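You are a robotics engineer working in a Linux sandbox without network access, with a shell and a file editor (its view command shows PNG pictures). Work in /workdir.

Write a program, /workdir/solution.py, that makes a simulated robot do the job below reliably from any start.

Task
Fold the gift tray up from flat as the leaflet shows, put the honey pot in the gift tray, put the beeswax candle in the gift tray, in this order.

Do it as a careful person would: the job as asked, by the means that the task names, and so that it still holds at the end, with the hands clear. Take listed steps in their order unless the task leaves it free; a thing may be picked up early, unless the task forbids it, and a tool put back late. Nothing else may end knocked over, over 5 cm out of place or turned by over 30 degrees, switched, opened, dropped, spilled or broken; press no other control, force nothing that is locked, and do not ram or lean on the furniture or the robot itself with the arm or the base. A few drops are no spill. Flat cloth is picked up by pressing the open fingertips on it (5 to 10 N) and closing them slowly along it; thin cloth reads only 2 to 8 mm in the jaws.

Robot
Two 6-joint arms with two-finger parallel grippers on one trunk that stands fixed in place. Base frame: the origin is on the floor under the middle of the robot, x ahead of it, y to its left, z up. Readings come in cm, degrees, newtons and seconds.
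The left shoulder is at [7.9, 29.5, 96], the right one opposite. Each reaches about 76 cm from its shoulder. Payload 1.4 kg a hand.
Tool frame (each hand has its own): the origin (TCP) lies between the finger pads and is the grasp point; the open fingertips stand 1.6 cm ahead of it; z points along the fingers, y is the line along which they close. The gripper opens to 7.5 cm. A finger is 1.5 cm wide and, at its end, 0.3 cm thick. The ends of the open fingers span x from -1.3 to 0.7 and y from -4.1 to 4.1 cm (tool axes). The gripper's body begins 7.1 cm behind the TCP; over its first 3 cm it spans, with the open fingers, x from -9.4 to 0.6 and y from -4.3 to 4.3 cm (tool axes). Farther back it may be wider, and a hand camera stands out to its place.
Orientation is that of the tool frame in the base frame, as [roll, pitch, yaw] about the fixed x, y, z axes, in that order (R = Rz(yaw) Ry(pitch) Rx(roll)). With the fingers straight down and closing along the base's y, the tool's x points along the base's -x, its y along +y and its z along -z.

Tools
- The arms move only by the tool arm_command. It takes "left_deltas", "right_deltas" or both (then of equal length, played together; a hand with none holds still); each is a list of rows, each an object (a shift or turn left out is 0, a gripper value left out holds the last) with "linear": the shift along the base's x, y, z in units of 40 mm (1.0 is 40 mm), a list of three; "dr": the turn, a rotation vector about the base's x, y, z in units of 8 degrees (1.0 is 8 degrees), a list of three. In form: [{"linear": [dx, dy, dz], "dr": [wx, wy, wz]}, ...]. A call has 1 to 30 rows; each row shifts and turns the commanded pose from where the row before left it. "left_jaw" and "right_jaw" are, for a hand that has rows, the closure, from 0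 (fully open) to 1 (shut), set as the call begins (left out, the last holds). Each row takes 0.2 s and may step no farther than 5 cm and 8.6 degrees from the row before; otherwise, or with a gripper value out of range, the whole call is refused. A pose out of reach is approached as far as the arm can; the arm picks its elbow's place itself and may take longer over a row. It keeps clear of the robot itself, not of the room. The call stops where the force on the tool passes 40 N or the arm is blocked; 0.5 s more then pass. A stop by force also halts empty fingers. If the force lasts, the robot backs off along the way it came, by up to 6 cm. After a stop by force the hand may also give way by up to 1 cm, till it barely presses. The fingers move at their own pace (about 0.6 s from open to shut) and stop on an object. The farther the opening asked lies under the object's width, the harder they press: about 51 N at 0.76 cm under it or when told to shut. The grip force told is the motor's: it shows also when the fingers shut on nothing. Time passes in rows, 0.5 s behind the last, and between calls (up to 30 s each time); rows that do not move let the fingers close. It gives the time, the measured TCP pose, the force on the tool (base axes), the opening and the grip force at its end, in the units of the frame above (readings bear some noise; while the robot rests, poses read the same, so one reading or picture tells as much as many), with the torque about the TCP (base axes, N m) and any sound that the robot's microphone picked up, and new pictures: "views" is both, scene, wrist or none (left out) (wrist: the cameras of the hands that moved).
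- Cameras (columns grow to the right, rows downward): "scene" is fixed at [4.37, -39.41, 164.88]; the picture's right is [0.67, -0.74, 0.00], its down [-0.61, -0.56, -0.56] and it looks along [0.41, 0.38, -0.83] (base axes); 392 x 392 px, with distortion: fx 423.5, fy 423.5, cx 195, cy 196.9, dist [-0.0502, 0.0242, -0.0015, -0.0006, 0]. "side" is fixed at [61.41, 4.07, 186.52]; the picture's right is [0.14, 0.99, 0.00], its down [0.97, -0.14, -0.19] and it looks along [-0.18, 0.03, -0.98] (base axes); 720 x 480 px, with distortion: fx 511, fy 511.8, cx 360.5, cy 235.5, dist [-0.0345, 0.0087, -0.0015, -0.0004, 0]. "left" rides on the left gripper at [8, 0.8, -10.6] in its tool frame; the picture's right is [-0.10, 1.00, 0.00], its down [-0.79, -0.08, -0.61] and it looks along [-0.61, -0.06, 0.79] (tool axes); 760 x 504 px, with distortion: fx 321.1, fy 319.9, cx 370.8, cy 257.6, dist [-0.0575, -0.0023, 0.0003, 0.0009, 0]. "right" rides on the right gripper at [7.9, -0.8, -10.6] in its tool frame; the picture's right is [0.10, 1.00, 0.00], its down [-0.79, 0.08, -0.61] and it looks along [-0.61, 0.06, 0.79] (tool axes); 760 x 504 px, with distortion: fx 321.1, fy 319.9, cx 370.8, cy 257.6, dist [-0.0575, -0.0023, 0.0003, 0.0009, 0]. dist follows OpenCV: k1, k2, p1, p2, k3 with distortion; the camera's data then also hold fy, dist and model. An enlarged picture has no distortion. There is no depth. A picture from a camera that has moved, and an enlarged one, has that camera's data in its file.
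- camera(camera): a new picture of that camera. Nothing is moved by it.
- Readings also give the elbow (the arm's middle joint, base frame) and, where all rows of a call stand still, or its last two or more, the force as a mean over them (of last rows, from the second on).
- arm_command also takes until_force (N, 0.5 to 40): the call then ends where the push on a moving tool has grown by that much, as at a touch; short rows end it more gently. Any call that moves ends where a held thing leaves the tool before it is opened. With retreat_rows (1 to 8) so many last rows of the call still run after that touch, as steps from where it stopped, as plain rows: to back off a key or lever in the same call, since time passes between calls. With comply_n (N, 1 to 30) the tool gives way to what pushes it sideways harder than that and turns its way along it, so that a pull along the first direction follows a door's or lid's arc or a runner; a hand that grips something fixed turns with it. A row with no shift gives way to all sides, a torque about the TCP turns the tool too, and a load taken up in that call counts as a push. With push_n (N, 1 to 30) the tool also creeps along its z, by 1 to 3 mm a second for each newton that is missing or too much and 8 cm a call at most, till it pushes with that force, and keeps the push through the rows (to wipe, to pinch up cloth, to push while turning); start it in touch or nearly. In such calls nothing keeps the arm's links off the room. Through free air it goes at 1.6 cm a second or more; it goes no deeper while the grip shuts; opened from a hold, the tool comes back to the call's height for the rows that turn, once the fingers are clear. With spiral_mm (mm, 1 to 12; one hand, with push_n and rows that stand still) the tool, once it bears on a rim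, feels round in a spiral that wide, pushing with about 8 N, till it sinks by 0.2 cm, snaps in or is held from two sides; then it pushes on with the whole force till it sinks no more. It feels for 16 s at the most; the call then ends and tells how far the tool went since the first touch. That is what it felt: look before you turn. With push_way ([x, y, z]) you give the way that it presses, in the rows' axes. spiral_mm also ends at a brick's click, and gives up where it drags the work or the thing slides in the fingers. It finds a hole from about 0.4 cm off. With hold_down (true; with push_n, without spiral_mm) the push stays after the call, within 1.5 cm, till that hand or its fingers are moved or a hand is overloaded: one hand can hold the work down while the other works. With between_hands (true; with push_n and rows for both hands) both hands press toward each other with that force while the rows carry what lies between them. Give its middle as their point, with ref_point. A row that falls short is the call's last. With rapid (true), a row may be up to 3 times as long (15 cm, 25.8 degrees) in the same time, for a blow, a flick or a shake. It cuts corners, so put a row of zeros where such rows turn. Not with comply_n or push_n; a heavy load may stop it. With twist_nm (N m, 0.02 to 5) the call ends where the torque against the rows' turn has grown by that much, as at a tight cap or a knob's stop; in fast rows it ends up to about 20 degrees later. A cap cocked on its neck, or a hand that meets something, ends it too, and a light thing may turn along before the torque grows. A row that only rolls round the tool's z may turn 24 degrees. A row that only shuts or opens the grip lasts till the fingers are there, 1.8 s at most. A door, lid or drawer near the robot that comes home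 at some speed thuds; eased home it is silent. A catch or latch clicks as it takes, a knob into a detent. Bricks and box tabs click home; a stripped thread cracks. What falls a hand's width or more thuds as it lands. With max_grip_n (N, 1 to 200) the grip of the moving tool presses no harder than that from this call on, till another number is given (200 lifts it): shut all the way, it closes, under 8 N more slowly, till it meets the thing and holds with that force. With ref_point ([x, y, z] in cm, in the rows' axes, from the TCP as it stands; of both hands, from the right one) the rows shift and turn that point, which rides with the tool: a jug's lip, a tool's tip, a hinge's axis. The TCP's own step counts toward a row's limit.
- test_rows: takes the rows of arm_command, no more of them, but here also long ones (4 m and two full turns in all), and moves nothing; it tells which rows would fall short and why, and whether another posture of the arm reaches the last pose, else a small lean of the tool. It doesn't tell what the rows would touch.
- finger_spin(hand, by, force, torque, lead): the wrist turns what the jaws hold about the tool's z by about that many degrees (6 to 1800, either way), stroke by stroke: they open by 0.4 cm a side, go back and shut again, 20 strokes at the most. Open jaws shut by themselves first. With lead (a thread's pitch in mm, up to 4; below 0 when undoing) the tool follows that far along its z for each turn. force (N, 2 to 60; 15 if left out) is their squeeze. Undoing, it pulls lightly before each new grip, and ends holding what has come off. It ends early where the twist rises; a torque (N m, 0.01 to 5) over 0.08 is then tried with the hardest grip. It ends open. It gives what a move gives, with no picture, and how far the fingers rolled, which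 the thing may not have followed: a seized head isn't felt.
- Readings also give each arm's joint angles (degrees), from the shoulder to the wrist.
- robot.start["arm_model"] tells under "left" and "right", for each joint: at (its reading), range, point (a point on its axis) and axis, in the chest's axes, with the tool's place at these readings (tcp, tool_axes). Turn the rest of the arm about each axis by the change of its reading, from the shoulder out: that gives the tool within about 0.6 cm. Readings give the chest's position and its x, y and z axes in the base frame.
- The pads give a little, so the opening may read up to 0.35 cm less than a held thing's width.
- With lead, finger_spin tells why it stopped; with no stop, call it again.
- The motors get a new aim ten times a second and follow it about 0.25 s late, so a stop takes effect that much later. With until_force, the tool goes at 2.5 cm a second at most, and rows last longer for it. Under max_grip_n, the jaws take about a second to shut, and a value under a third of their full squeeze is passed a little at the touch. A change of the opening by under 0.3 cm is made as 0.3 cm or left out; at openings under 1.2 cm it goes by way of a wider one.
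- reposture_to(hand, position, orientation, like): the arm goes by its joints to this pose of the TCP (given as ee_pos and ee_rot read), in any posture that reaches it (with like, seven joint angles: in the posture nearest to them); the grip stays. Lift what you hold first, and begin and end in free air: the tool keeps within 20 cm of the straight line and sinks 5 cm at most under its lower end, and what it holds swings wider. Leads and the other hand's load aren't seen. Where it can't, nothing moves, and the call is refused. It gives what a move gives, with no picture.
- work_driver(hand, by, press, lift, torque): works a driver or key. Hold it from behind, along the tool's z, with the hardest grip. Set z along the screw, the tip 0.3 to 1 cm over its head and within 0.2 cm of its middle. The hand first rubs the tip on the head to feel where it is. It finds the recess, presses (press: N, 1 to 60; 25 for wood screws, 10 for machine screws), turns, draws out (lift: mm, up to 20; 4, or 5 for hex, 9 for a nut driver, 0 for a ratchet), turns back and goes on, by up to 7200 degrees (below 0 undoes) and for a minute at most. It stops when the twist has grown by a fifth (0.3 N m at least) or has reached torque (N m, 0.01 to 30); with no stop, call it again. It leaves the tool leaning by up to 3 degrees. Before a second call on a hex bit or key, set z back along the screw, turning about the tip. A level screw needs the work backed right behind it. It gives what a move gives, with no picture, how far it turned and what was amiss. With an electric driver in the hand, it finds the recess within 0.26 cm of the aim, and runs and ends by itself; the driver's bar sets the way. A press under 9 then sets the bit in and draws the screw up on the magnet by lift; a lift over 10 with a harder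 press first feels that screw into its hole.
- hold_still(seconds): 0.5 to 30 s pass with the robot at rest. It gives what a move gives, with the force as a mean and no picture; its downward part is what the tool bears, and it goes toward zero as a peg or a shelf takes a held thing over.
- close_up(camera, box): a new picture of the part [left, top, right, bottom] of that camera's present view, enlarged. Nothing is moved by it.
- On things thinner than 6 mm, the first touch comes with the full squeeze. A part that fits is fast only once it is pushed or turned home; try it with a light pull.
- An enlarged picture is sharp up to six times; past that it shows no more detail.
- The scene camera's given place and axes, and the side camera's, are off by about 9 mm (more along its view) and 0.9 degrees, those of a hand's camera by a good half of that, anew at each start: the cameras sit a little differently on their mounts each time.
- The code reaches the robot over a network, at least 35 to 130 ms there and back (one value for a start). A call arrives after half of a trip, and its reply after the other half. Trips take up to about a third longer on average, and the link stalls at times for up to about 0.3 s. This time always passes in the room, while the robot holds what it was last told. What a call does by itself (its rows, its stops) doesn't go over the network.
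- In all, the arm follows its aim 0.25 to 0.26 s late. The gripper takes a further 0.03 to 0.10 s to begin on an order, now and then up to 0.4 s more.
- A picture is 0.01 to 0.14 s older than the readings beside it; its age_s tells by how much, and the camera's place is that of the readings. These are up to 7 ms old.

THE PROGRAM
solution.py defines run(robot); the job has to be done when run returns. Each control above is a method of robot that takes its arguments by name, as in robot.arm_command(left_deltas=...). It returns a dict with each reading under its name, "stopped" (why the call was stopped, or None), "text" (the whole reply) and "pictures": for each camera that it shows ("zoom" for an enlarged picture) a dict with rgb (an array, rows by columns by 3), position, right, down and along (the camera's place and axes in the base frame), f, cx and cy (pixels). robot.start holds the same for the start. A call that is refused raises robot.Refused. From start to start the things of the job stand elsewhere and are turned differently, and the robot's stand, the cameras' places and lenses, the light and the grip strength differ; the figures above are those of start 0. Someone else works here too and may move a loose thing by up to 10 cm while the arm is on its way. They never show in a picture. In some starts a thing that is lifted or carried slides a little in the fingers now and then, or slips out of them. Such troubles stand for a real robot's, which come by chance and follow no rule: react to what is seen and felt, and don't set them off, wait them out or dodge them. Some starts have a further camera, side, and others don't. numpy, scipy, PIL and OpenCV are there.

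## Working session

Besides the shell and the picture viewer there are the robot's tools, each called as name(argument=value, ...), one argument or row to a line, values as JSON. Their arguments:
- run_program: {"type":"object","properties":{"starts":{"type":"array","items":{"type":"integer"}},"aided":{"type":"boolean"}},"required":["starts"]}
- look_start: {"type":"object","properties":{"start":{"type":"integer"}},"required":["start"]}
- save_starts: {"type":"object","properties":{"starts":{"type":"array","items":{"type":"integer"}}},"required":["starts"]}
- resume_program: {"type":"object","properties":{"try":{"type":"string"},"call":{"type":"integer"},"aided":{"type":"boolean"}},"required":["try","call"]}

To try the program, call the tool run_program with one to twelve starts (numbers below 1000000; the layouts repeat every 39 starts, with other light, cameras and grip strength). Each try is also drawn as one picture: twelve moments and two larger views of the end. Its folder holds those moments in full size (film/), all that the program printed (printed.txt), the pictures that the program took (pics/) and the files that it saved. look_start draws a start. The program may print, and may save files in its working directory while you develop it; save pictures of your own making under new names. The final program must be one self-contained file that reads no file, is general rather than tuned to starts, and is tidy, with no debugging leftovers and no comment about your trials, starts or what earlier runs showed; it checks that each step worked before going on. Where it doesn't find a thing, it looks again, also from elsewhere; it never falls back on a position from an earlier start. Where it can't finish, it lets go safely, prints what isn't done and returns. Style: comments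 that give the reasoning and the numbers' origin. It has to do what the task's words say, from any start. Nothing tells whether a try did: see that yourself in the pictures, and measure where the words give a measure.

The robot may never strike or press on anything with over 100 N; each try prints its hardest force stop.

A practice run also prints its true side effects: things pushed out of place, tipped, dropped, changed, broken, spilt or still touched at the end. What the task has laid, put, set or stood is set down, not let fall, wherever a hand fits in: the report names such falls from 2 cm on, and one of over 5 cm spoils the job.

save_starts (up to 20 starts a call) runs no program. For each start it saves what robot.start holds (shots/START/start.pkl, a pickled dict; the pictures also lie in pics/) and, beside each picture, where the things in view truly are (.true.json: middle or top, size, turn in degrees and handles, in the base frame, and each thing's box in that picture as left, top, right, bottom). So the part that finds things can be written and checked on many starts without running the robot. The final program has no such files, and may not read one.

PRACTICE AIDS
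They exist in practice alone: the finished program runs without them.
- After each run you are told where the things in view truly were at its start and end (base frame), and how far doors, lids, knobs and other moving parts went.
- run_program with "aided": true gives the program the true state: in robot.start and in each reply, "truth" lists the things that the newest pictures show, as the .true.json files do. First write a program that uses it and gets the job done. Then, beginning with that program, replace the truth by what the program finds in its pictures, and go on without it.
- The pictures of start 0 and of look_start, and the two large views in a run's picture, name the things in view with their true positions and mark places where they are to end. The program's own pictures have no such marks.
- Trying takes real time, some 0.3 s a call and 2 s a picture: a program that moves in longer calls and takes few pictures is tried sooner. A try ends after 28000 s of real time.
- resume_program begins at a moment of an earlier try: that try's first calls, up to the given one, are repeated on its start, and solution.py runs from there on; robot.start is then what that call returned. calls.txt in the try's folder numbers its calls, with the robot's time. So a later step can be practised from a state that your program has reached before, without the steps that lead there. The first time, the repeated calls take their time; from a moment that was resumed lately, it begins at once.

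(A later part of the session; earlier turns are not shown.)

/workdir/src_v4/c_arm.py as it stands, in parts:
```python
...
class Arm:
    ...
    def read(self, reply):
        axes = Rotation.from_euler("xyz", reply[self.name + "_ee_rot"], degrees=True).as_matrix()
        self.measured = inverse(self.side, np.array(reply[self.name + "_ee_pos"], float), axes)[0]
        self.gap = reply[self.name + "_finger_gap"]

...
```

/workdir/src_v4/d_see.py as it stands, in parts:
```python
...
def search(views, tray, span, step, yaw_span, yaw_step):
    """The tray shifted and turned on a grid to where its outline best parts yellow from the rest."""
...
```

```bash
cd /workdir && ./sum.sh 062 16; ./sum.sh 062 22; ./sum.sh 062 27; ./sum.sh 062 35
```

```text
## 062_start16
0@0 survey  (40.4,3.1) y81.4
1@14 slide  (36.4,-0.5) y52.1
2@28 slide  (34.8,-1.3) y23.7
3@42 slide  (32.1,0.1) y10.3
4@56 slide  (31.7,0.2) y4.0
5@78 first_wall   W62/0 | W63/1
6@111 second_wall -1  W62/61 | W63/63
7@138 turn_across  (34.4,1.0) y49.4 W61/61 | W61/63
8@151 turn_across  (36.9,4.2) y90.0 W59/61 | W60/63
9@164 set_wall 1  W91/58 E-33/-34/1/0 | W92/60 E-36/-36/0/0
10@187 set_wall -1 [stopped=stopped in row 16 (right hand): the force on the to] **a move ended early (stopped in row 16 (right hand): the force on the tool passed its limit at 40 N (the readings are from a**  W90/71 E-34/-34/-1/-2 | W92/73 E-36/-36/-1/-1
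11@213 turn_across  (37.1,4.1) y89.9 W89/71 | W90/73
12@226 set_wall -1  W89/76 E-34/-35/-4/-2 | W90/78 E-36/-36/-4/-1
13@249 set_wall -1  W89/88 E-34/-35/-23/-26 | W90/90 E-36/-36/-21/-24
14@272 fold_ear 1 1  E88/-36/-24/-26 | E90/-36/-21/-24
15@291 fold_ear 1 -1  E88/-36/88/-26 | E90/-36/88/-24
16@309 fold_ear -1 1 **no posture was found to fold an ear fold_ear:1561 pin:1498 choose:1950 choose:1015**  E88/-36/87/-26 | E90/-36/88/-24
17@319 fold_ear -1 1 **no posture was found to fold an ear fold_ear:1561 pin:1498 choose:1950 choose:1015**  E88/-35/87/-26 | E90/-36/88/-24
18@329 shift_tray  
19@342 fold_ear -1 1  E88/90/87/-26 | E90/91/88/-24
20@360 fold_ear -1 -1  E88/90/87/87 | E90/91/88/90
21@378 raise_end 1  E89/90/88/87 O33/1/1/0/0/1 | E90/91/87/90 O33/1/1/0/0/0
22@394 raise_end -1  E89/91/87/88 O33/1/1/33/1/2 | E90/90/87/90 O33/1/1/33/1/1
23@410 roll_end 1 (left) click (37.9,4.2) y87.7 W88/88 O90/90/90/32/1/2 | W89/89 O90/90/89/33/1/1
24@449 roll_end -1 (left) click (37.9,4.2) y87.2 W89/88 O89/89/89/89/90/90 | W89/89 O90/90/89/90/88/92
25@487 put_in honey pot 
26@508 put_in beeswax candle (left) **a move ended early (stopped in row 6 (right hand): the held thing left the tool; the commanded pose is now the measured one** 
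27@527 put_in beeswax candle 
FINISHED
## 062_start22
0@0 survey  (37.9,7.6) y-68.5
1@14 slide  (36.9,0.5) y-19.6
2@32 slide  (33.8,-0.2) y-3.0
3@50 first_wall   W63/1 | W64/1
4@71 second_wall -1  W63/63 | W63/64
5@97 turn_across  (34.8,0.1) y42.3 W62/62 | W63/64
6@110 turn_across  (37.3,0.1) y89.5 W60/62 | W61/63
7@124 set_wall 1  W91/58 E-34/-34/1/0 | W93/58 E-37/-37/1/1
8@147 set_wall -1  W91/71 E-35/-34/-1/-3 | W92/73 E-37/-37/-1/-1
9@170 turn_across  (37.3,-0.1) y90.4 W89/72 | W91/73
10@183 set_wall -1  W90/84 E-37/-34/-10/-8 | W91/85 E-37/-37/-9/-6
11@206 set_wall -1  W90/89 E-37/-35/-27/-23 | W91/90 E-37/-37/-26/-22
12@229 fold_ear 1 1 **no posture was found to fold an ear fold_ear:1561 pin:1498 choose:1950 choose:1015**  E-37/-35/-27/-23 | E-37/-37/-26/-22
13@238 fold_ear 1 1 **no posture was found to fold an ear fold_ear:1561 pin:1498 choose:1950 choose:1015**  E-37/-35/-27/-23 | E-37/-37/-26/-22
14@247 shift_tray  
15@260 fold_ear 1 1  E88/-36/-28/-23 | E91/-37/-26/-22
16@278 fold_ear 1 -1  E88/-35/89/-23 | E91/-37/90/-22
17@296 fold_ear -1 1  E89/90/89/-23 | E91/91/90/-22
18@314 fold_ear -1 -1  E89/90/89/87 | E90/91/90/90
19@332 raise_end 1  E89/91/89/86 O31/2/1/-1/1/1 | E90/91/89/90 O31/1/1/0/0/0
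20@348 raise_end -1  E88/89/89/87 O31/2/1/31/2/2 | E90/90/89/89 O31/1/1/32/1/1
21@364 straighten 1 
22@377 roll_end 1 (left) click (38.2,2.3) y91.4 W89/88 O89/90/90/30/2/2 | W89/89 O90/88/92/32/1/1
23@415 roll_end -1 click (38.3,2.3) y91.4 W89/89 O89/90/90/89/90/90 | W89/89 O90/87/92/90/89/90
24@451 put_in honey pot 
25@472 put_in beeswax candle 
FINISHED
## 062_start27
0@0 survey  (39.2,12.4) y60.2
1@14 slide  (36.0,0.2) y11.4
2@32 slide  (32.4,-0.2) y2.2
3@50 first_wall   W63/1 | W64/1
4@71 second_wall -1  W62/63 | W64/64
5@97 turn_across  (33.3,1.8) y46.0 W62/62 | W63/64
6@110 turn_across  (33.4,2.1) y89.1 W61/61 | W63/62
7@123 set_wall -1  W61/92 E0/0/-41/-41 | W63/93 E0/0/-40/-40
8@147 set_wall 1  W86/91 E-12/-10/-42/-41 | W87/93 E-12/-12/-40/-40
9@170 fold_ear 1 1  E88/-10/-41/-40 | E91/-12/-40/-40
10@188 fold_ear 1 -1  E89/-10/80/-42 | E91/-12/81/-40
11@206 fold_ear 1 -1  E89/-10/91/-41 | E91/-12/92/-40
12@224 fold_ear -1 1  E89/90/91/-39 | E91/90/92/-40
13@242 fold_ear -1 -1  E89/89/91/87 | E91/90/92/91
14@260 raise_end 1 [left hand out of reach, approached as far as the arm can=ro] **a move ended early (left hand out of reach, approached as far as the arm can) raise_end:1599 begin_alone:1177 travel:947**  E89/89/91/87 O0/1/0/0/0/2 | E91/90/92/91
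15@274 raise_end 1  E89/90/91/87 O32/1/0/-1/0/3 | E90/90/91/91 O32/1/1/0/0/0
16@292 raise_end -1  E89/90/91/88 O31/2/1/32/0/3 | E90/89/91/90 O32/1/1/32/1/1
17@308 roll_end 1 click (34.0,2.1) y97.6 W88/89 O88/90/90/32/0/3 | W88/90 O90/86/93/32/1/1
18@351 roll_end -1 (left) click (34.2,2.0) y97.4 W89/89 O89/90/90/89/90/90 | W89/90 O90/86/93/90/88/91
19@389 put_in honey pot 
20@410 put_in beeswax candle 
FINISHED
## 062_start35
0@0 survey  (47.6,-7.7) y-64.6
1@14 slide  (43.3,0.4) y-21.8
2@28 slide  (37.4,0.3) y-1.6
3@46 first_wall  **the wall's edge was not seen first_wall:1382 scoop:1324**  W1/1 |
4@67 slide  (37.6,0.3) y2.2
5@85 first_wall   W63/1 | W63/1
6@106 second_wall -1  W62/62 | W62/64
7@132 turn_across  (36.9,0.3) y44.3 W62/62 | W63/64
8@145 turn_across  (37.0,0.2) y89.8 W61/61 | W62/63
9@158 set_wall 1  W91/57 E-31/-30/1/0 | W91/59 E-33/-33/1/0
10@181 set_wall -1  W90/72 E-31/-30/-2/-2 | W91/74 E-33/-33/-1/-1
11@204 turn_across  (36.9,0.2) y89.8 W90/72 | W90/74
12@217 set_wall -1  W90/83 E-31/-32/-8/-10 | W90/85 E-33/-33/-6/-9
13@240 set_wall -1  W90/89 E-31/-32/-22/-26 | W90/90 E-33/-33/-21/-25
14@263 fold_ear 1 1  E88/-32/-23/-26 | E90/-33/-21/-25
15@282 fold_ear 1 -1  E88/-31/86/-26 | E90/-33/87/-25
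16@300 fold_ear -1 1  E88/90/87/-26 | E90/91/87/-25
17@318 fold_ear -1 -1  E88/91/86/89 | E90/91/87/90
18@336 raise_end 1  E89/91/87/88 O32/2/1/1/-1/0 | E90/91/86/90 O32/1/1/0/0/0
19@352 raise_end -1  E88/91/87/88 O31/3/2/32/0/1 | E90/90/86/89 O32/1/1/32/1/1
20@368 roll_end 1 click (34.5,0.7) y84.0 W89/88 O90/90/90/33/0/0 | W88/89 O89/88/91/32/1/1
21@409 roll_end -1 click (34.6,0.7) y84.8 W89/89 O89/90/90/90/90/90 | W89/89 O90/88/91/90/88/92
22@445 put_in honey pot 
23@466 put_in beeswax candle 
FINISHED
```

View /workdir/runs/062_start16/film.png

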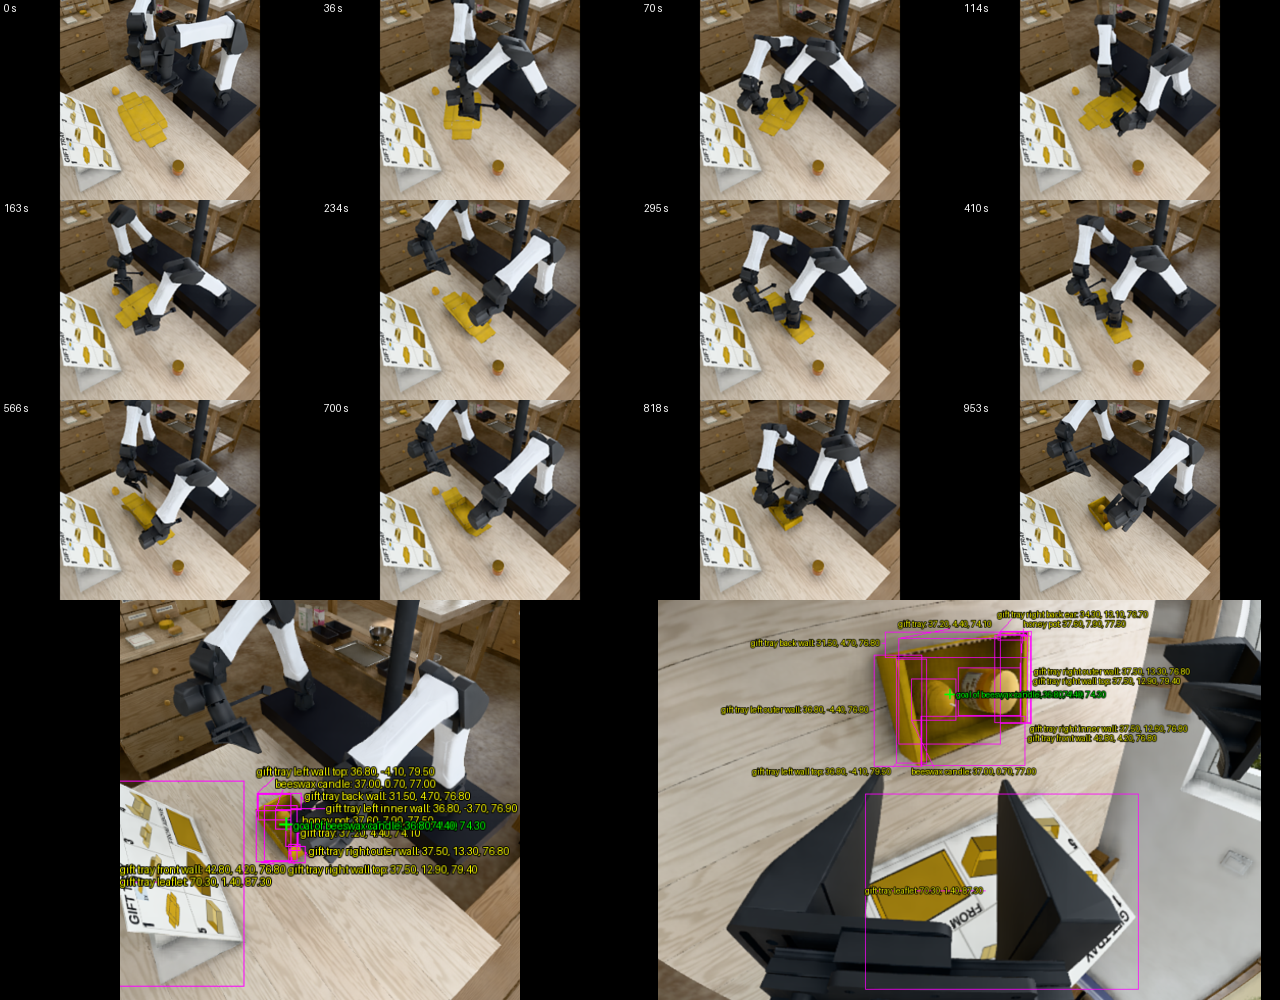

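```bash
cd /workdir && sed -n '/=== step 26 /,/=== step 27 /p' runs/062_start16/out.txt | cut -c1-220; sed -n '/=== step 8 /,/=== step 9 /p' runs/062_start22/out.txt | cut -c1-220;  sed -n '/=== step 10 /,/=== step 11 /p' runs/062_start16/out.txt | cut -c1-220; sed -n '/=== step 10 /,/=== step 11 /p' runs/062_start35/out.txt | cut -c1-220
```

```text
=== step 26 call 508 t885
>>> put_in ['beeswax candle']
   choose put the beeswax candle in the tray 572 best 2.3 took 2.3 [] r cam-100 tilt24 way80 l cam-165 tilt20 way-51
510 t890 begin_alone:1177 r 38.8,-24.2,9.4 off -0.2,0.1,-0.1 1° gap 7.5
510 t890 begin_alone:1177 l 36.9,24.8,29.6 off -0.2,0.1,-0.1 1° gap 6.82
511 t891 put_in:1762 r 38.8,-24.2,9.4 off -0.0,0.1,-0.0 1° gap 7.5
   notice h? [38.32  7.82] T[37.6, 7.9, 77.5] b [ 42.3 -23.3] T[41.6, -22.6, 76.7] 0.0s
513 t893 put_in:1762 r 40.3,-24.0,6.2 off -0.1,0.1,-0.1 1° gap 7.5
   notice h? [38.32  7.82] T[37.6, 7.9, 77.5] b [ 42.4 -23.3] T[41.6, -22.6, 76.7] 0.0s
515 t895 put_in:1769 r 42.1,-23.4,2.1 off -0.3,-0.0,0.0 1° gap 7.5
516 t896 put_in:1770 r 42.7,-23.2,0.8 off 0.1,-0.0,0.2 0° gap 7.5
517 t899 put_in:1771 r 42.7,-23.2,0.8 off 0.4,0.1,0.2 0° gap 4.45 21N
518 t901 carry:1793 r 42.7,-23.2,3.8 off 0.0,0.1,-0.2 1° gap 4.45 21N
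   !! 519 ['stopped=stopped in row 6 (right hand): the held thing left the tool; the commanded pose is now the measured one']
519 t903 carry:1794 r 41.2,-15.8,4.0 off 0.0,0.0,0.0 0° gap 1.66
FAILED a move ended early (stopped in row 6 (right hand): the held thing left the tool; the commanded pose is now the measured one) put_in:1773 carry:1794
520 t905 back_off:1822 l 36.7,24.9,29.8 off -0.0,-0.0,-0.0 0° gap 7.5
522 t909 back_off:1830 r 40.5,-26.0,14.0 off -0.0,0.0,-0.2 1° gap 0.0
525 t914 review:1187 l 36.9,18.5,20.6 off 0.0,-0.0,-0.3 1° gap 7.5
525 t914 review:1187 r 36.9,-9.8,20.6 off -0.1,-0.2,-0.2 0° gap 0.0
527 fit235 l ok 93/108 m2 (37.8,4.1,0.0) y87.3 W89/89 E89/89/89/89 O89/89/89/89/90/90
527 fit236 r ok 97/114 m2 (37.8,4.3,0.0) y87.2 W89/89 E89/89/89/89 O89/89/89/89/90/90
   notice h? [38.27  7.73] T[37.6, 7.9, 77.5] b [ 40.94 -19.57] T[40.4, -19.1, 76.7] 0.0s
<<< (37.8,4.3,0.0) y87.2 W89/89 E89/89/89/89 O89/89/89/89/90/90 | T (37.2,4.4,0.0) y88.0 W89/89 E90/90/90/90 O89/90/89/90/88/92 edge 18.7
=== step 27 call 527 t914
=== step 8 call 147 t239
>>> set_wall [-1]
   choose push a wall over 2550 best 2.5 took 2.5 [] r cam180 tilt35 way90 l cam-135 tilt14 way-120
149 t245 pin:1500 r 48.6,-3.3,8.4 off -0.4,0.2,-0.0 1° gap 0.0
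149 t245 pin:1500 l 34.5,4.4,8.0 off -0.3,0.1,-0.2 1° gap 0.0
151 fit68 l ok 179/185 m8 (37.4,-0.0,0.0) y89.5 W91/58 E-36/-34/1/0 O-1/2/2/-1/1/0
151 fit69 r ok 97/106 m1 (37.4,-0.1,0.0) y89.5 W91/58 E-36/-34/1/0 O-1/1/1/-1/1/0
152 t248 press:896 l 34.5,4.3,1.3 off -0.2,-0.1,-0.0 0° gap 0.0
153 t252 press:901 l 34.7,4.4,0.5 off -0.2,0.1,-0.2 1° gap 0.0 F [  0.   0. -11.]
154 fit70 r ok 83/91 m1 (37.4,-0.1,0.0) y89.5 W91/58 E-36/-34/1/0 O-1/1/1/-1/1/0 | T (36.2,0.2,0.0) y89.0 W93/58 E-37/-37/1/1 O0/1/0/0/0/0
155 t256 set_wall:1533 r 46.1,-3.4,3.4 off -0.2,-0.2,-0.9 1° gap 0.0
156 t257 insist:917 r 45.3,-3.4,3.8 off 0.3,-0.0,-0.4 1° gap 0.0 F [0. 0. 1.]
157 t258 insist:917 r 44.6,-3.4,4.0 off 0.2,0.0,-0.3 0° gap 0.0 F [-0.  0.  2.]
158 t259 insist:917 r 43.7,-3.1,4.3 off 0.5,-0.1,-0.3 1° gap 0.0 F [-0.  0.  2.]
159 t260 insist:917 r 42.9,-2.9,4.4 off 1.0,-0.3,-0.4 2° gap 0.0 F [-1.  0.  3.]
160 t261 insist:917 r 42.1,-2.9,4.1 off 1.1,-0.4,-0.1 2° gap 0.0 F [-2.  1.  3.]
161 t262 insist:917 r 41.4,-2.9,3.7 off 0.7,0.7,0.7 2° gap 0.0 F [-4.  1.  3.]
162 t263 insist:917 r 40.8,-2.9,3.2 off 0.0,0.2,0.3 1° gap 0.0 F [-5.  1.  2.]
163 t264 insist:917 r 40.3,-2.9,2.5 off 0.0,-0.0,0.3 1° gap 0.0 F [-5.  0.  2.]
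164 t268 set_wall:1536 r 40.3,-2.9,2.5 off -0.3,-2.2,-2.6 7° gap 0.0 F [ -6.   0. -17.]
166 t277 set_wall:1539 r 48.6,-3.4,8.4 off -0.0,0.1,0.2 1° gap 0.0
167 t279 unpin:1510 l 33.7,5.0,7.8 off 0.1,-0.2,-0.0 1° gap 0.0
168 t281 review:1187 l 36.4,14.0,20.6 off -0.1,-0.1,-0.1 1° gap 0.0
168 t281 review:1187 r 36.4,-14.2,20.6 off -0.1,0.2,-0.1 1° gap 0.0
170 fit71 l BAD 76/248 m12 (37.4,-0.1,0.0) y89.5 W91/89 E-36/-34/-23/-23 O-1/1/1/-1/1/0 | T (33.9,0.2,0.0) y74.0 W92/73 E-37/-37/-1/-1 O0/1/0/0/0/0
170 fit72 r BAD 103/282 m14 (37.4,-0.1,0.0) y89.5 W91/89 E-36/-34/-23/-23 O-1/1/1/-1/1/0
170 fit73 l BAD 46/276 m5 (37.4,-0.1,0.0) y89.5 W91/94 E-36/-34/-42/-42 O-1/1/1/-1/1/0
170 fit74 r BAD 92/306 m13 (37.4,-0.1,0.0) y89.5 W91/94 E-36/-34/-42/-42 O-1/1/1/-1/1/0
170 fit75 l ok 208/211 m24 (35.2,0.1,-0.0) y75.1 W91/71 E-35/-34/-1/-2 O0/1/1/-1/2/0
170 fit76 r ok 224/238 m5 (35.1,0.1,-0.0) y74.7 W91/71 E-35/-34/-1/-3 O0/2/2/-1/1/0
170 fit77 l ok 207/210 m24 (35.2,0.1,-0.0) y75.1 W91/70 E-35/-34/0/-2 O0/1/1/-1/2/0
170 fit78 r ok 224/238 m6 (35.1,0.1,-0.0) y74.7 W91/71 E-35/-34/-1/-2 O0/2/2/-1/1/0
   notice h [44.9 33.7] T[43.9, 33.1, 77.2] b [ 47.1 -29.2] T[45.3, -28.9, 76.7] 0.0s
<<< (35.1,0.1,-0.0) y74.7 W91/71 E-35/-34/-1/-3 O0/2/2/-1/1/0 | T (33.9,0.2,0.0) y74.0 W92/73 E-37/-37/-1/-1 O0/1/0/0/0/0 edge 24.1
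=== step 9 call 170 t281
=== step 10 call 187 t276
>>> set_wall [-1]
   choose push a wall over 2562 best 2.5 took 2.5 [] r cam180 tilt35 way90 l cam-135 tilt14 way-120
189 t282 pin:1500 r 48.3,0.7,8.4 off -0.4,-0.1,0.1 1° gap 0.0
189 t282 pin:1500 l 34.4,8.6,8.0 off -0.2,-0.1,-0.3 1° gap 0.0
191 fit81 l ok 182/186 m7 (37.2,4.1,0.0) y88.7 W91/59 E-35/-34/1/0 O-1/1/0/0/0/0
191 fit82 r ok 94/103 m2 (37.2,4.1,0.0) y88.8 W91/59 E-35/-34/1/0 O-1/1/0/0/0/0
192 t285 press:896 l 34.4,8.5,1.3 off -0.1,-0.1,-0.1 0° gap 0.0
193 t289 press:901 l 34.5,8.7,0.5 off 0.0,0.1,-0.0 1° gap 0.0 F [  0.   0. -11.]
194 fit83 r ok 82/89 m1 (37.2,4.1,0.0) y88.8 W91/59 E-35/-34/1/0 O-1/1/0/0/0/0
195 t292 set_wall:1533 r 45.8,0.7,3.4 off -0.0,-0.4,-0.8 1° gap 0.0
196 t294 insist:917 r 45.1,0.7,3.8 off 0.4,-0.1,-0.5 1° gap 0.0 F [0. 1. 1.]
197 t295 insist:917 r 44.3,0.7,4.0 off 0.3,-0.1,-0.4 0° gap 0.0 F [-0.  1.  2.]
198 t296 insist:917 r 43.5,1.0,4.3 off 0.3,-0.2,-0.5 1° gap 0.0 F [-1.  1.  2.]
199 t297 insist:917 r 42.7,1.3,4.4 off 0.9,-0.4,-0.4 1° gap 0.0 F [-1.  1.  3.]
200 t298 insist:917 r 41.9,1.3,4.1 off 1.1,0.4,0.7 3° gap 0.0 F [-2.  2.  3.]
201 t299 insist:917 r 41.2,1.3,3.7 off 0.7,0.4,0.6 2° gap 0.0 F [-4.  1.  2.]
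202 t300 insist:917 r 40.6,1.3,3.2 off -0.1,0.2,0.5 1° gap 0.0 F [-5.  1.  2.]
203 t301 insist:917 r 40.1,1.3,2.6 off 0.4,0.2,0.6 1° gap 0.0 F [-5.  0.  1.]
   !! 204 ['stopped=stopped in row 16 (right hand): the force on the tool passed its limit at 40 N (the readings are from after the stop); the commanded pose is now the measured one']
204 t305 set_wall:1536 r 40.5,-0.6,0.4 off 0.0,0.0,0.0 0° gap 0.0
FAILED a move ended early (stopped in row 16 (right hand): the force on the tool passed its limit at 40 N (the readings are from after the stop); the commanded pose is now the measured one) set_wall:1536
206 t310 back_off:1830 l 34.1,26.0,14.0 off 0.1,0.2,-0.3 1° gap 0.0
208 t316 back_off:1830 r 40.4,-26.0,14.0 off -0.5,-0.5,-0.6 2° gap 0.0
211 t321 review:1187 l 36.2,18.3,20.7 off -0.0,0.2,-0.3 1° gap 0.0
211 t321 review:1187 r 36.2,-10.0,20.7 off -0.0,-0.0,-0.1 1° gap 0.0
213 fit84 l BAD 52/245 m14 (37.2,4.1,0.0) y88.8 W91/89 E-35/-34/-23/-23 O-1/1/0/0/0/0 | T (32.7,4.6,0.0) y70.0 W92/73 E-36/-36/-1/-1
213 fit85 r BAD 67/258 m14 (37.2,4.1,0.0) y88.8 W91/89 E-35/-34/-23/-23 O-1/1/0/0/0/0
213 fit86 l BAD 49/256 m13 (37.2,4.1,0.0) y88.8 W91/94 E-35/-34/-42/-42 O-1/1/0/0/0/0
213 fit87 r BAD 63/277 m15 (37.2,4.1,0.0) y88.8 W91/94 E-35/-34/-42/-42 O-1/1/0/0/0/0
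213 fit88 l BAD 56/242 m15 (37.2,4.1,0.0) y88.8 W91/82 E-35/-34/-5/-5 O-1/1/0/0/0/0
213 fit89 r BAD 64/238 m15 (37.2,4.1,0.0) y88.8 W91/82 E-35/-34/-5/-5 O-1/1/0/0/0/0
213 fit90 l BAD 40/224 m22 (37.2,4.1,0.0) y88.8 W91/59 E-35/-34/1/0 O-1/1/0/0/0/0
213 fit91 r BAD 58/243 m12 (37.2,4.1,0.0) y88.8 W91/59 E-35/-34/1/0 O-1/1/0/0/0/0
213 fit92 l ok 197/198 m20 (33.2,4.2,0.0) y69.1 W91/71 E-35/-34/-2/-3 O0/1/0/0/0/0
213 fit93 r ok 205/214 m3 (33.3,4.3,-0.0) y69.3 W90/71 E-34/-34/-1/-2 O0/1/0/0/0/0
213 fit94 l ok 161/213 m13 (33.3,4.2,-0.0) y69.1 W91/71 E-35/-34/-29/-42 O1/1/0/0/0/0
213 fit95 r ok 170/231 m2 (33.4,4.3,-0.0) y69.3 W90/71 E-34/-34/-29/-41 O0/1/0/-1/0/0
213 fit96 l ok 196/198 m4 (33.2,4.2,-0.0) y69.1 W91/71 E-35/-34/-1/-2 O0/1/0/0/0/0
213 fit97 r ok 205/214 m3 (33.3,4.3,-0.0) y69.3 W90/71 E-34/-34/-1/-2 O0/1/0/-1/0/0
213 fit98 l ok 196/198 m4 (33.2,4.2,-0.0) y69.1 W91/71 E-35/-34/-1/-2 O0/1/0/0/0/0
213 fit99 r ok 205/214 m3 (33.3,4.3,-0.0) y69.3 W90/71 E-34/-34/-1/-2 O0/1/0/0/0/0
   notice h [44.9 39.5] T[43.7, 39.5, 77.2] b [ 42.2 -23.2] T[41.6, -22.6, 76.7] 0.0s
<<< (33.3,4.3,-0.0) y69.3 W90/71 E-34/-34/-1/-2 O0/1/0/0/0/0 | T (32.7,4.6,0.0) y70.0 W92/73 E-36/-36/-1/-1 edge 18.7
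=== step 11 call 213 t321
=== step 10 call 181 t277
>>> set_wall [-1]
   choose push a wall over 2712 best 2.5 took 2.5 [] r cam180 tilt35 way90 l cam-135 tilt14 way-120
183 t282 pin:1500 r 48.3,-3.3,8.4 off -0.3,0.1,-0.0 1° gap 0.0
183 t282 pin:1500 l 34.3,4.5,8.0 off -0.5,0.1,-0.3 1° gap 0.0
185 fit79 l ok 175/179 m6 (37.1,0.1,0.0) y89.4 W91/58 E-32/-30/1/0 O-1/2/1/0/0/0
185 fit80 r ok 102/108 m1 (37.1,0.1,0.0) y89.5 W91/58 E-32/-31/1/0 O-1/2/1/0/0/0
186 t285 press:896 l 34.3,4.4,1.3 off -0.4,-0.0,-0.1 1° gap 0.0
187 t289 press:901 l 34.7,4.5,0.5 off -0.2,0.2,-0.0 1° gap 0.0 F [  0.   0. -11.]
188 fit81 r ok 87/93 m0 (37.1,0.1,0.0) y89.6 W91/58 E-32/-31/1/0 O-1/2/1/0/0/0
189 t292 set_wall:1533 r 45.8,-3.2,3.4 off -0.1,-0.2,-0.8 1° gap 0.0
190 t294 insist:917 r 45.1,-3.2,3.8 off 0.3,-0.1,-0.4 0° gap 0.0 F [0. 0. 1.]
191 t294 insist:917 r 44.3,-3.2,4.0 off 0.3,-0.0,-0.4 0° gap 0.0 F [-0.  0.  2.]
192 t295 insist:917 r 43.5,-2.9,4.3 off 0.6,-0.2,-0.5 1° gap 0.0 F [-1.  0.  2.]
193 t297 insist:917 r 42.7,-2.7,4.4 off 1.0,-0.4,-0.5 2° gap 0.0 F [-1.  1.  3.]
194 t298 insist:917 r 41.9,-2.7,4.1 off 1.1,-0.5,-0.2 2° gap 0.0 F [-3.  1.  3.]
195 t299 insist:917 r 41.2,-2.7,3.7 off 1.1,0.3,0.5 2° gap 0.0 F [-4.  2.  3.]
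196 t300 insist:917 r 40.5,-2.7,3.2 off 0.5,0.4,0.4 1° gap 0.0 F [-5.  1.  2.]
197 t301 insist:917 r 40.0,-2.7,2.5 off 0.1,0.1,0.3 1° gap 0.0 F [-5.  1.  2.]
198 t304 set_wall:1536 r 40.0,-2.7,2.5 off -0.2,-2.0,-2.6 7° gap 0.0 F [ -6.   0. -17.]
200 t313 set_wall:1539 r 48.3,-3.3,8.4 off 0.1,-0.1,0.1 1° gap 0.0
201 t315 unpin:1510 l 33.7,5.2,8.0 off 0.1,-0.1,-0.3 1° gap 0.0
202 t317 review:1187 l 36.1,14.2,20.6 off 0.1,0.2,-0.2 1° gap 0.0
202 t317 review:1187 r 36.1,-14.1,20.6 off 0.1,-0.1,-0.2 1° gap 0.0
204 fit82 l BAD 58/242 m8 (37.1,0.1,0.0) y89.6 W91/89 E-32/-31/-23/-23 O-1/2/1/0/0/0 | T (34.5,0.9,0.0) y75.0 W91/74 E-33/-33/-1/-1
204 fit83 r BAD 146/273 m25 (37.1,0.1,0.0) y89.6 W91/89 E-32/-31/-23/-23 O-1/2/1/0/0/0
204 fit84 l BAD 54/251 m8 (37.1,0.1,0.0) y89.6 W91/94 E-32/-31/-42/-42 O-1/2/1/0/0/0
204 fit85 r BAD 133/286 m22 (37.1,0.1,0.0) y89.6 W91/94 E-32/-31/-42/-42 O-1/2/1/0/0/0
204 fit86 l ok 200/204 m24 (35.0,0.2,-0.0) y75.3 W90/71 E-32/-31/-2/-2 O0/2/0/1/0/0
204 fit87 r ok 202/217 m5 (34.9,0.1,-0.0) y75.0 W90/72 E-31/-30/-2/-2 O-1/2/1/0/0/0
204 fit88 l ok 200/204 m25 (35.0,0.2,-0.0) y75.3 W90/71 E-32/-31/-2/-2 O0/2/1/1/0/0
204 fit89 r ok 203/218 m5 (34.9,0.1,-0.0) y75.0 W90/72 E-31/-30/-2/-2 O-1/2/1/1/0/0
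   notice h [55.7 28.3] T[55.1, 28.8, 77.2] b [ 54.9 -32.4] T[54.1, -31.2, 76.7] 0.0s
<<< (34.9,0.1,-0.0) y75.0 W90/72 E-31/-30/-2/-2 O-1/2/1/1/0/0 | T (34.5,0.9,0.0) y75.0 W91/74 E-33/-33/-1/-1 edge 28.4
=== step 11 call 204 t317
```

```bash
cd /workdir && for s in 2 30 32 36; do ./sum.sh 062 $s | grep -v "fold_ear\|raise_end\|put_in\|slide\|survey\|_wall  \|second"; done; sed -n '/=== step 12 /,/=== step 13 /p' runs/062_start22/out.txt | cut -c1-200 | head -30; sed -n '/=== step 14 /,/=== step 15 /p' runs/062_start27/out.txt | cut -c1-250 | head -12; cat dev/load.py
```

```text
## 062_start2
6@124 turn_across  (33.8,1.3) y46.5 W62/62 | W62/64
7@137 turn_across  (37.1,2.1) y89.6 W60/61 | W62/64
8@150 set_wall 1  W87/56 E-15/-13/1/0 | W87/58 E-14/-14/1/1
9@173 set_wall -1  W87/83 E-14/-13/-12/-12 | W87/86 E-14/-14/-10/-10
10@196 set_wall -1  W87/90 E-13/-13/-31/-34 | W87/92 E-14/-14/-30/-32
17@323 roll_end 1 (left) click (37.5,1.9) y88.9 W88/88 O90/90/90/31/2/1 | W88/89 O90/86/93/31/1/1
18@367 roll_end -1 (left) click (37.7,2.1) y89.0 W89/89 O89/90/90/89/90/90 | W89/89 O90/86/93/90/88/92
FINISHED
## 062_start30
6@111 turn_across  (36.9,-0.4) y44.8 W62/62 | W63/64
7@124 turn_across  (37.1,0.0) y89.8 W61/61 | W62/64
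8@137 set_wall 1  W87/58 E-18/-18/1/0 | W88/59 E-20/-20/1/0
9@160 set_wall -1  W88/85 E-18/-18/-15/-15 | W88/87 E-20/-20/-14/-14
17@303 roll_end 1 (left) click (37.2,0.9) y88.2 W88/87 O90/90/90/30/1/3 | W88/88 O89/88/91/32/1/0
18@347 roll_end -1 click (37.4,0.9) y88.1 W89/89 O90/90/90/90/90/90 | W89/89 O90/88/91/90/88/91
FINISHED
## 062_start32
5@93 turn_across  (34.4,0.3) y45.4 W62/61 | W62/64
6@106 turn_across  (37.1,-0.1) y89.5 W60/62 | W61/63
7@119 set_wall 1  W90/57 E-32/-32/1/0 | W91/58 E-34/-34/1/0
8@142 set_wall -1  W90/75 E-31/-35/-1/-2 | W91/77 E-34/-34/-1/-1
9@165 set_wall -1  W90/88 E-32/-35/-23/-25 | W91/90 E-34/-34/-21/-24
16@295 roll_end 1 click (35.1,0.3) y79.6 W88/88 O91/90/90/32/2/2 | W89/88 O90/91/88/33/1/1
17@337 roll_end -1 (left) click (34.8,0.5) y79.8 W88/89 O89/90/90/90/90/90 | W89/89 O90/91/88/90/86/93
FINISHED
## 062_start36
6@112 turn_across  (33.7,-0.3) y42.5 W62/61 | W63/64
7@125 turn_across  (37.2,0.1) y89.4 W60/61 | W61/63
8@139 set_wall 1  W89/57 E-29/-28/2/-1 | W91/59 E-30/-30/1/0
9@162 set_wall -1  W89/61 E-28/-28/-3/0 | W90/64 E-30/-30/-2/0
10@185 turn_across  (37.0,0.3) y89.8 W88/62 | W89/64
11@198 set_wall -1  W88/89 E-29/-28/-29/-32 | W89/91 E-30/-30/-28/-30
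18@325 roll_end 1 (left) click (37.0,-0.5) y89.1 W89/88 O89/90/90/31/1/1 | W89/90 O90/90/90/32/1/1
19@364 roll_end -1 click (37.1,-0.4) y88.9 W89/89 O89/88/88/89/90/90 | W89/90 O90/90/90/90/87/92
FINISHED
=== step 12 call 229 t389
>>> fold_ear [1, 1]
FAILED no posture was found to fold an ear fold_ear:1561 pin:1498 choose:1950 choose:1015
231 t394 back_off:1830 r 34.4,-26.0,23.1 off -0.1,0.1,-0.2 1° gap 0.0
233 t397 back_off:1830 l 34.2,26.0,22.9 off 0.1,-0.1,-0.1 1° gap 0.0
236 t401 review:1187 l 34.4,14.1,20.6 off -0.1,0.0,-0.2 0° gap 0.0
236 t401 review:1187 r 34.4,-14.2,20.6 off -0.1,0.1,-0.2 0° gap 0.0
238 fit108 l ok 279/290 m0 (35.4,0.0,0.0) y104.3 W90/89 E-37/-35/-27/-23 O-1/0/-1/-2/3/1
238 fit109 r ok 236/249 m2 (35.3,-0.0,0.0) y104.1 W90/89 E-37/-35/-27/-23 O0/0/0/-2/2/0
   notice h [45.1 33.6] T[43.9, 33.1, 77.2] b [ 46.9 -29.2] T[45.3, -28.9, 76.7] 0.0s
<<< (35.3,-0.0,0.0) y104.1 W90/89 E-37/-35/-27/-23 O0/0/0/-2/2/0 | T (34.1,0.1,0.0) y104.0 W91/90 E-37/-37/-26/-22 edge 24.2
=== step 13 call 238 t401
=== step 14 call 260 t468
>>> raise_end [1]
   test left  (row 4: the arm would meet the other arm; short by 2.9 cm and 13.0 deg
   choose rock the tray 144 best 2.1 took 2.1 [('wall', 1)] l cam96 tilt45 way-88 r cam168 tilt35 way90
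   !! 263 ['left hand out of reach, approached as far as the arm can=row 18 (row 18: the arm would meet the other arm; short by 0.9 cm and 5.0 degrees)']
263 t475 begin_alone:1177 l 27.4,3.6,14.2 off 0.0,0.0,0.0 0° gap 3.0
263 t475 begin_alone:1177 r 32.4,-18.0,29.3 off 0.0,0.0,0.0 0° gap 3.0
FAILED a move ended early (left hand out of reach, approached as far as the arm can) raise_end:1599 begin_alone:1177 travel:947
264 t477 back_off:1822 l 27.4,3.6,14.2 off 0.2,0.0,0.1 1° gap 5.0
265 t479 back_off:1822 r 32.4,-18.0,29.3 off 0.0,-0.0,-0.0 0° gap 5.0
267 t481 back_off:1830 r 32.5,-26.0,31.8 off 0.4,0.1,0.4 1° gap 5.0
269 t486 back_off:1830 l 27.6,26.0,17.2 off 0.2,-0.0,-0.1 2° gap 5.0
# exec this: job_at(run,k) gives a Dry job in the state of a checkpoint
import sys; _a=sys.argv; __n=__name__; __name__='x'; exec(open('/workdir/dev/dry.py').read()); __name__=__n
h=open('/workdir/dev/hook.py').read(); exec(h[h.index('def st(t)'):h.index('def install')])
np.set_printoptions(precision=1,suppress=True,linewidth=200)
def job_at(run,k):
    d=glob.glob(f'/workdir/runs/{run}*')[0]; s=pickle.load(open(f'{d}/state{k}.pkl','rb'))[1]; j=Dry(3,True)
    for a,x in zip(j.arms,s['arms']): a.__dict__.update(x)
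    j.tray.state[:]=s['tray']; j.tracker.spread=s['spread']; j.__dict__.update(s['rest']); print(st(j.tray)); return j
```

```bash
cd /workdir && python3 - <<'E'
import re,glob
for d in sorted(glob.glob('runs/06[012]_*')):
    t=open(d+'/out.txt').read()
    prev=''
    for blk in t.split('=== step ')[1:]:
        m=re.findall(r'<<< (.*?) \| T ?(.*?) edge',blk)
        if '>>> set_wall' in blk:
            ch=re.search(r'choose push a wall over \d+ best ([\d.]+) took ([\d.]+) \[\] (.*)',blk)
            pin=re.search(r'press:\d+ \w ([-\d.,]+) off.*F',blk); ps=re.search(r'set_wall:\d+ \w ([-\d.,]+) off ([-\d.,]+) (\d+)° gap 0.0 F',blk)
            f=lambda s:' '.join(x for x in s.split() if x[0] in '(yW')
            print(d[5:].replace('_start',':'),ch and ch.group(3).replace('cam','').replace('tilt','t').replace('way','w'),'pin',pin and pin.group(1)[:-4],'push',ps and (ps.group(1),ps.group(2)),f(prev),'->',f(m[-1][1]) if m else '')
        if m: prev=m[-1][1]
E
```

```text
060:17 l 180 t35 w-90 r 135 t14 w30 pin 33.8,-4.7 push ('38.6,3.2,2.6', '-0.6,0.0,-0.4') (35.6,0.5,0.0) y90.0 W63/62 -> (35.5,0.6,0.0) y90.0 W63/93
060:17 r 141 t35 w90 l -175 t35 w-30 pin 38.9,5.2 push ('33.0,-2.1,2.7', '-0.9,-0.6,-0.9') (35.5,0.6,0.0) y90.0 W63/93 -> (35.8,0.5,0.0) y92.0 W86/93
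060:21 r 135 t20 w45 l 180 t21 w-90 pin 37.6,5.0 push ('32.3,-2.2,2.3', '-0.1,0.1,-0.3') (35.8,0.8,0.0) y90.0 W62/63 -> (35.8,0.7,0.0) y90.0 W87/63
060:21 r 180 t35 w90 l -136 t14 w-90 pin 32.3,4.4 push ('38.1,-2.6,2.5', '-0.3,-0.2,-0.6') (35.8,0.7,0.0) y90.0 W87/63 -> (35.7,0.7,0.0) y90.0 W87/90
060:31 r 135 t35 w45 l -179 t14 w-60 pin 44.1,4.8 push ('38.3,-2.0,2.6', '-0.5,-0.1,-0.7') (40.2,1.0,0.0) y91.0 W62/63 -> (40.3,1.0,0.0) y91.0 W86/63
060:31 r 180 t35 w90 l -136 t14 w-90 pin 38.0,4.2 push ('43.8,-2.9,2.5', '-0.5,-0.1,-0.3') (40.3,1.0,0.0) y91.0 W86/63 -> (40.2,1.0,0.0) y91.0 W86/89
060:4 l -141 t35 w-90 r 180 t0 w0 pin 37.0,-7.1 push ('33.4,1.2,2.6', '-0.9,0.1,-0.4') (35.4,-2.0,0.0) y78.0 W53/61 -> (35.5,-2.0,0.0) y78.0 W73/61
060:4 r 180 t35 w90 l -135 t14 w-30 pin 34.6,3.9 push ('37.8,-4.8,2.5', '2.0,-1.7,-2.6') (35.5,-2.0,0.0) y78.0 W73/61 -> (34.8,-2.1,0.0) y74.0 W73/79
060:4 r 135 t20 w45 l -175 t35 w-60 pin 38.0,4.7 push ('32.0,-2.4,2.3', '0.1,0.0,-0.3') (34.7,-0.6,0.0) y88.0 W73/78 -> (34.8,-0.6,0.0) y88.0 W94/78
060:4 r 180 t35 w90 l -135 t14 w-120 pin 32.0,4.1 push ('37.7,-3.0,2.5', '-0.5,-0.3,-0.7') (34.8,-0.6,0.0) y88.0 W94/78 -> (34.6,-0.7,0.0) y88.0 W93/90
060:65 r 180 t35 w90 l -135 t14 w-30 pin 33.1,5.1 push ('37.9,-2.8,2.5', '-0.3,-0.2,-0.5') (34.3,-0.2,0.0) y89.0 W63/63 -> (34.3,-0.2,0.0) y89.0 W63/93
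060:65 l -141 t35 w-90 r 175 t35 w30 pin 38.1,-4.8 push ('32.4,2.5,2.7', '-0.9,0.7,-0.8') (34.3,-0.2,0.0) y89.0 W63/93 -> (34.4,-0.1,0.0) y88.0 W86/93
061:44 l -135 t20 w-45 r 180 t21 w90 pin 40.2,-1.0 push ('34.5,6.4,2.3', '0.1,-0.1,-0.2') (37.9,4.1,0.0) y89.0 W61/63 -> (38.2,4.1,0.0) y88.0 W87/58
061:44 r -141 t35 w90 l -136 t14 w-90 pin 35.0,8.2 push ('40.3,1.2,2.7', '0.1,-1.2,-0.7') (38.2,4.1,0.0) y88.0 W87/58 -> (38.0,4.1,0.0) y87.0 W87/85
061:44 r 180 t35 w90 l -135 t14 w-120 pin 34.9,8.5 push ('40.2,1.1,2.5', '-1.4,-0.3,-0.8') (38.0,4.1,0.0) y87.0 W87/85 -> (37.2,4.2,0.0) y80.0 W87/88
062:16 l -135 t20 w-45 r 180 t21 w90 pin 39.6,-0.5 push ('34.3,6.6,2.3', '0.1,0.2,-0.2') (36.2,4.3,0.0) y91.0 W60/63 -> (36.6,4.4,0.0) y89.0 W92/60
062:16 r 180 t35 w90 l -135 t14 w-120 pin 34.5,8.7 push None (36.6,4.4,0.0) y89.0 W92/60 -> (32.7,4.6,0.0) y70.0 W92/73
062:16 r 180 t35 w90 l -135 t14 w-120 pin 34.3,8.4 push ('39.9,1.2,2.5', '0.0,-2.4,-2.7') (36.4,4.2,0.0) y90.0 W90/73 -> (34.4,4.1,0.0) y77.0 W90/78
062:16 r 180 t35 w90 l -135 t14 w-120 pin 33.6,8.7 push ('37.3,0.8,2.5', '-0.5,-0.1,-0.8') (34.4,4.1,0.0) y77.0 W90/78 -> (34.4,4.1,0.0) y77.0 W90/90
062:2 l -135 t20 w-45 r 180 t21 w90 pin 39.7,-2.7 push ('34.4,4.4,2.3', '-0.4,-0.2,-0.2') (37.5,1.5,0.0) y89.0 W62/64 -> (37.6,1.4,0.0) y89.0 W87/58
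062:2 r -141 t35 w90 l -136 t14 w-90 pin 34.8,6.0 push ('39.9,-0.8,2.7', '0.3,-1.0,-0.7') (37.6,1.4,0.0) y89.0 W87/58 -> (37.6,1.4,0.0) y88.0 W87/86
062:2 r 180 t35 w90 l -136 t14 w-90 pin 34.7,6.2 push ('40.0,-0.7,2.5', '-0.7,-0.2,-0.5') (37.6,1.4,0.0) y88.0 W87/86 -> (37.6,1.4,0.0) y88.0 W87/92
062:22 l -135 t20 w-45 r 180 t21 w90 pin 40.1,-5.0 push ('34.6,2.4,2.3', '0.1,-0.2,-0.2') (36.2,0.2,0.0) y89.0 W61/63 -> (36.2,0.1,0.0) y89.0 W93/58
062:22 r 180 t35 w90 l -135 t14 w-120 pin 34.7,4.4 push ('40.3,-2.9,2.5', '-0.3,-2.2,-2.6') (36.2,0.1,0.0) y89.0 W93/58 -> (33.9,0.2,0.0) y74.0 W92/73
062:22 l 180 t35 w-90 r 135 t14 w120 pin 34.6,-4.5 push ('40.0,2.6,2.5', '-1.8,0.5,-1.0') (36.1,-0.1,0.0) y90.0 W91/73 -> (34.1,0.1,0.0) y104.0 W91/85
062:22 l 180 t35 w-90 r 135 t14 w120 pin 33.9,-4.8 push ('37.4,3.2,2.5', '-0.6,-0.0,-0.8') (34.1,0.1,0.0) y104.0 W91/85 -> (34.1,0.1,0.0) y104.0 W91/90
062:27 r 180 t35 w90 l -135 t14 w-30 pin 31.8,7.1 push ('36.2,-0.6,2.5', '-0.5,-0.1,-0.6') (33.7,2.1,0.0) y89.0 W63/62 -> (33.6,2.0,0.0) y89.0 W63/93
062:27 r 135 t20 w45 l -90 t35 w-90 pin 36.2,6.4 push ('30.5,-0.2,2.4', '0.0,0.0,-0.3') (33.6,2.0,0.0) y89.0 W63/93 -> (34.2,1.9,0.0) y91.0 W87/93
062:30 l -135 t20 w-45 r 180 t21 w90 pin 39.7,-4.9 push ('34.3,2.5,2.3', '-0.3,0.0,-0.3') (37.3,-0.5,0.0) y90.0 W62/64 -> (37.4,-0.5,0.0) y90.0 W88/59
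062:30 l 180 t35 w-90 r 136 t14 w90 pin 34.4,-4.4 push ('40.0,2.7,2.5', '-0.2,0.3,-0.5') (37.4,-0.5,0.0) y90.0 W88/59 -> (37.3,-0.5,0.0) y90.0 W88/87
062:32 l -135 t20 w-45 r 180 t21 w90 pin 39.8,-4.8 push ('34.4,2.3,2.3', '-0.4,-0.0,-0.3') (37.2,-0.5,0.0) y89.0 W61/63 -> (37.3,-0.5,0.0) y89.0 W91/58
062:32 r 180 t35 w90 l -135 t14 w-120 pin 34.4,4.2 push ('40.0,-3.0,2.5', '0.2,-2.2,-2.6') (37.3,-0.5,0.0) y89.0 W91/58 -> (35.4,-0.5,0.0) y77.0 W91/77
062:32 r 180 t35 w90 l -135 t14 w-120 pin 33.7,4.6 push ('37.6,-3.4,2.5', '-0.7,-0.0,-0.6') (35.4,-0.5,0.0) y77.0 W91/77 -> (35.4,-0.5,0.0) y77.0 W91/90
062:35 l -135 t20 w-45 r 180 t21 w90 pin 39.7,-4.7 push ('34.3,2.5,2.3', '-0.2,-0.2,-0.2') (36.7,0.8,0.0) y90.0 W62/63 -> (36.8,0.8,0.0) y90.0 W91/59
062:35 r 180 t35 w90 l -135 t14 w-120 pin 34.7,4.5 push ('40.0,-2.7,2.5', '-0.2,-2.0,-2.6') (36.8,0.8,0.0) y90.0 W91/59 -> (34.5,0.9,0.0) y75.0 W91/74
062:35 r 180 t35 w90 l -135 t14 w-120 pin 34.4,4.6 push ('39.9,-2.7,2.5', '-1.4,-0.7,-1.0') (36.5,0.8,0.0) y90.0 W90/74 -> (34.9,0.8,0.0) y79.0 W90/85
062:35 r 180 t35 w90 l -135 t14 w-120 pin 33.9,4.9 push ('37.8,-3.0,2.5', '-0.8,-0.0,-0.8') (34.9,0.8,0.0) y79.0 W90/85 -> (34.9,0.8,0.0) y79.0 W90/90
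062:36 l -135 t20 w-45 r 180 t21 w90 pin 39.9,-4.6 push ('34.5,2.5,2.3', '-0.1,-0.2,-0.2') (37.5,0.5,0.0) y90.0 W61/63 -> (37.6,0.5,0.0) y90.0 W91/59
062:36 r 180 t35 w90 l -135 t14 w-120 pin 34.8,4.6 push ('40.2,-2.7,2.5', '-2.3,-2.4,-2.5') (37.6,0.5,0.0) y90.0 W91/59 -> (34.0,0.9,0.0) y66.0 W90/64
062:36 r 180 t35 w90 l -136 t14 w-90 pin 34.5,4.4 push ('40.0,-2.6,2.5', '-0.8,-0.1,-0.4') (37.4,0.6,0.0) y90.0 W89/64 -> (37.3,0.6,0.0) y90.0 W89/91
```

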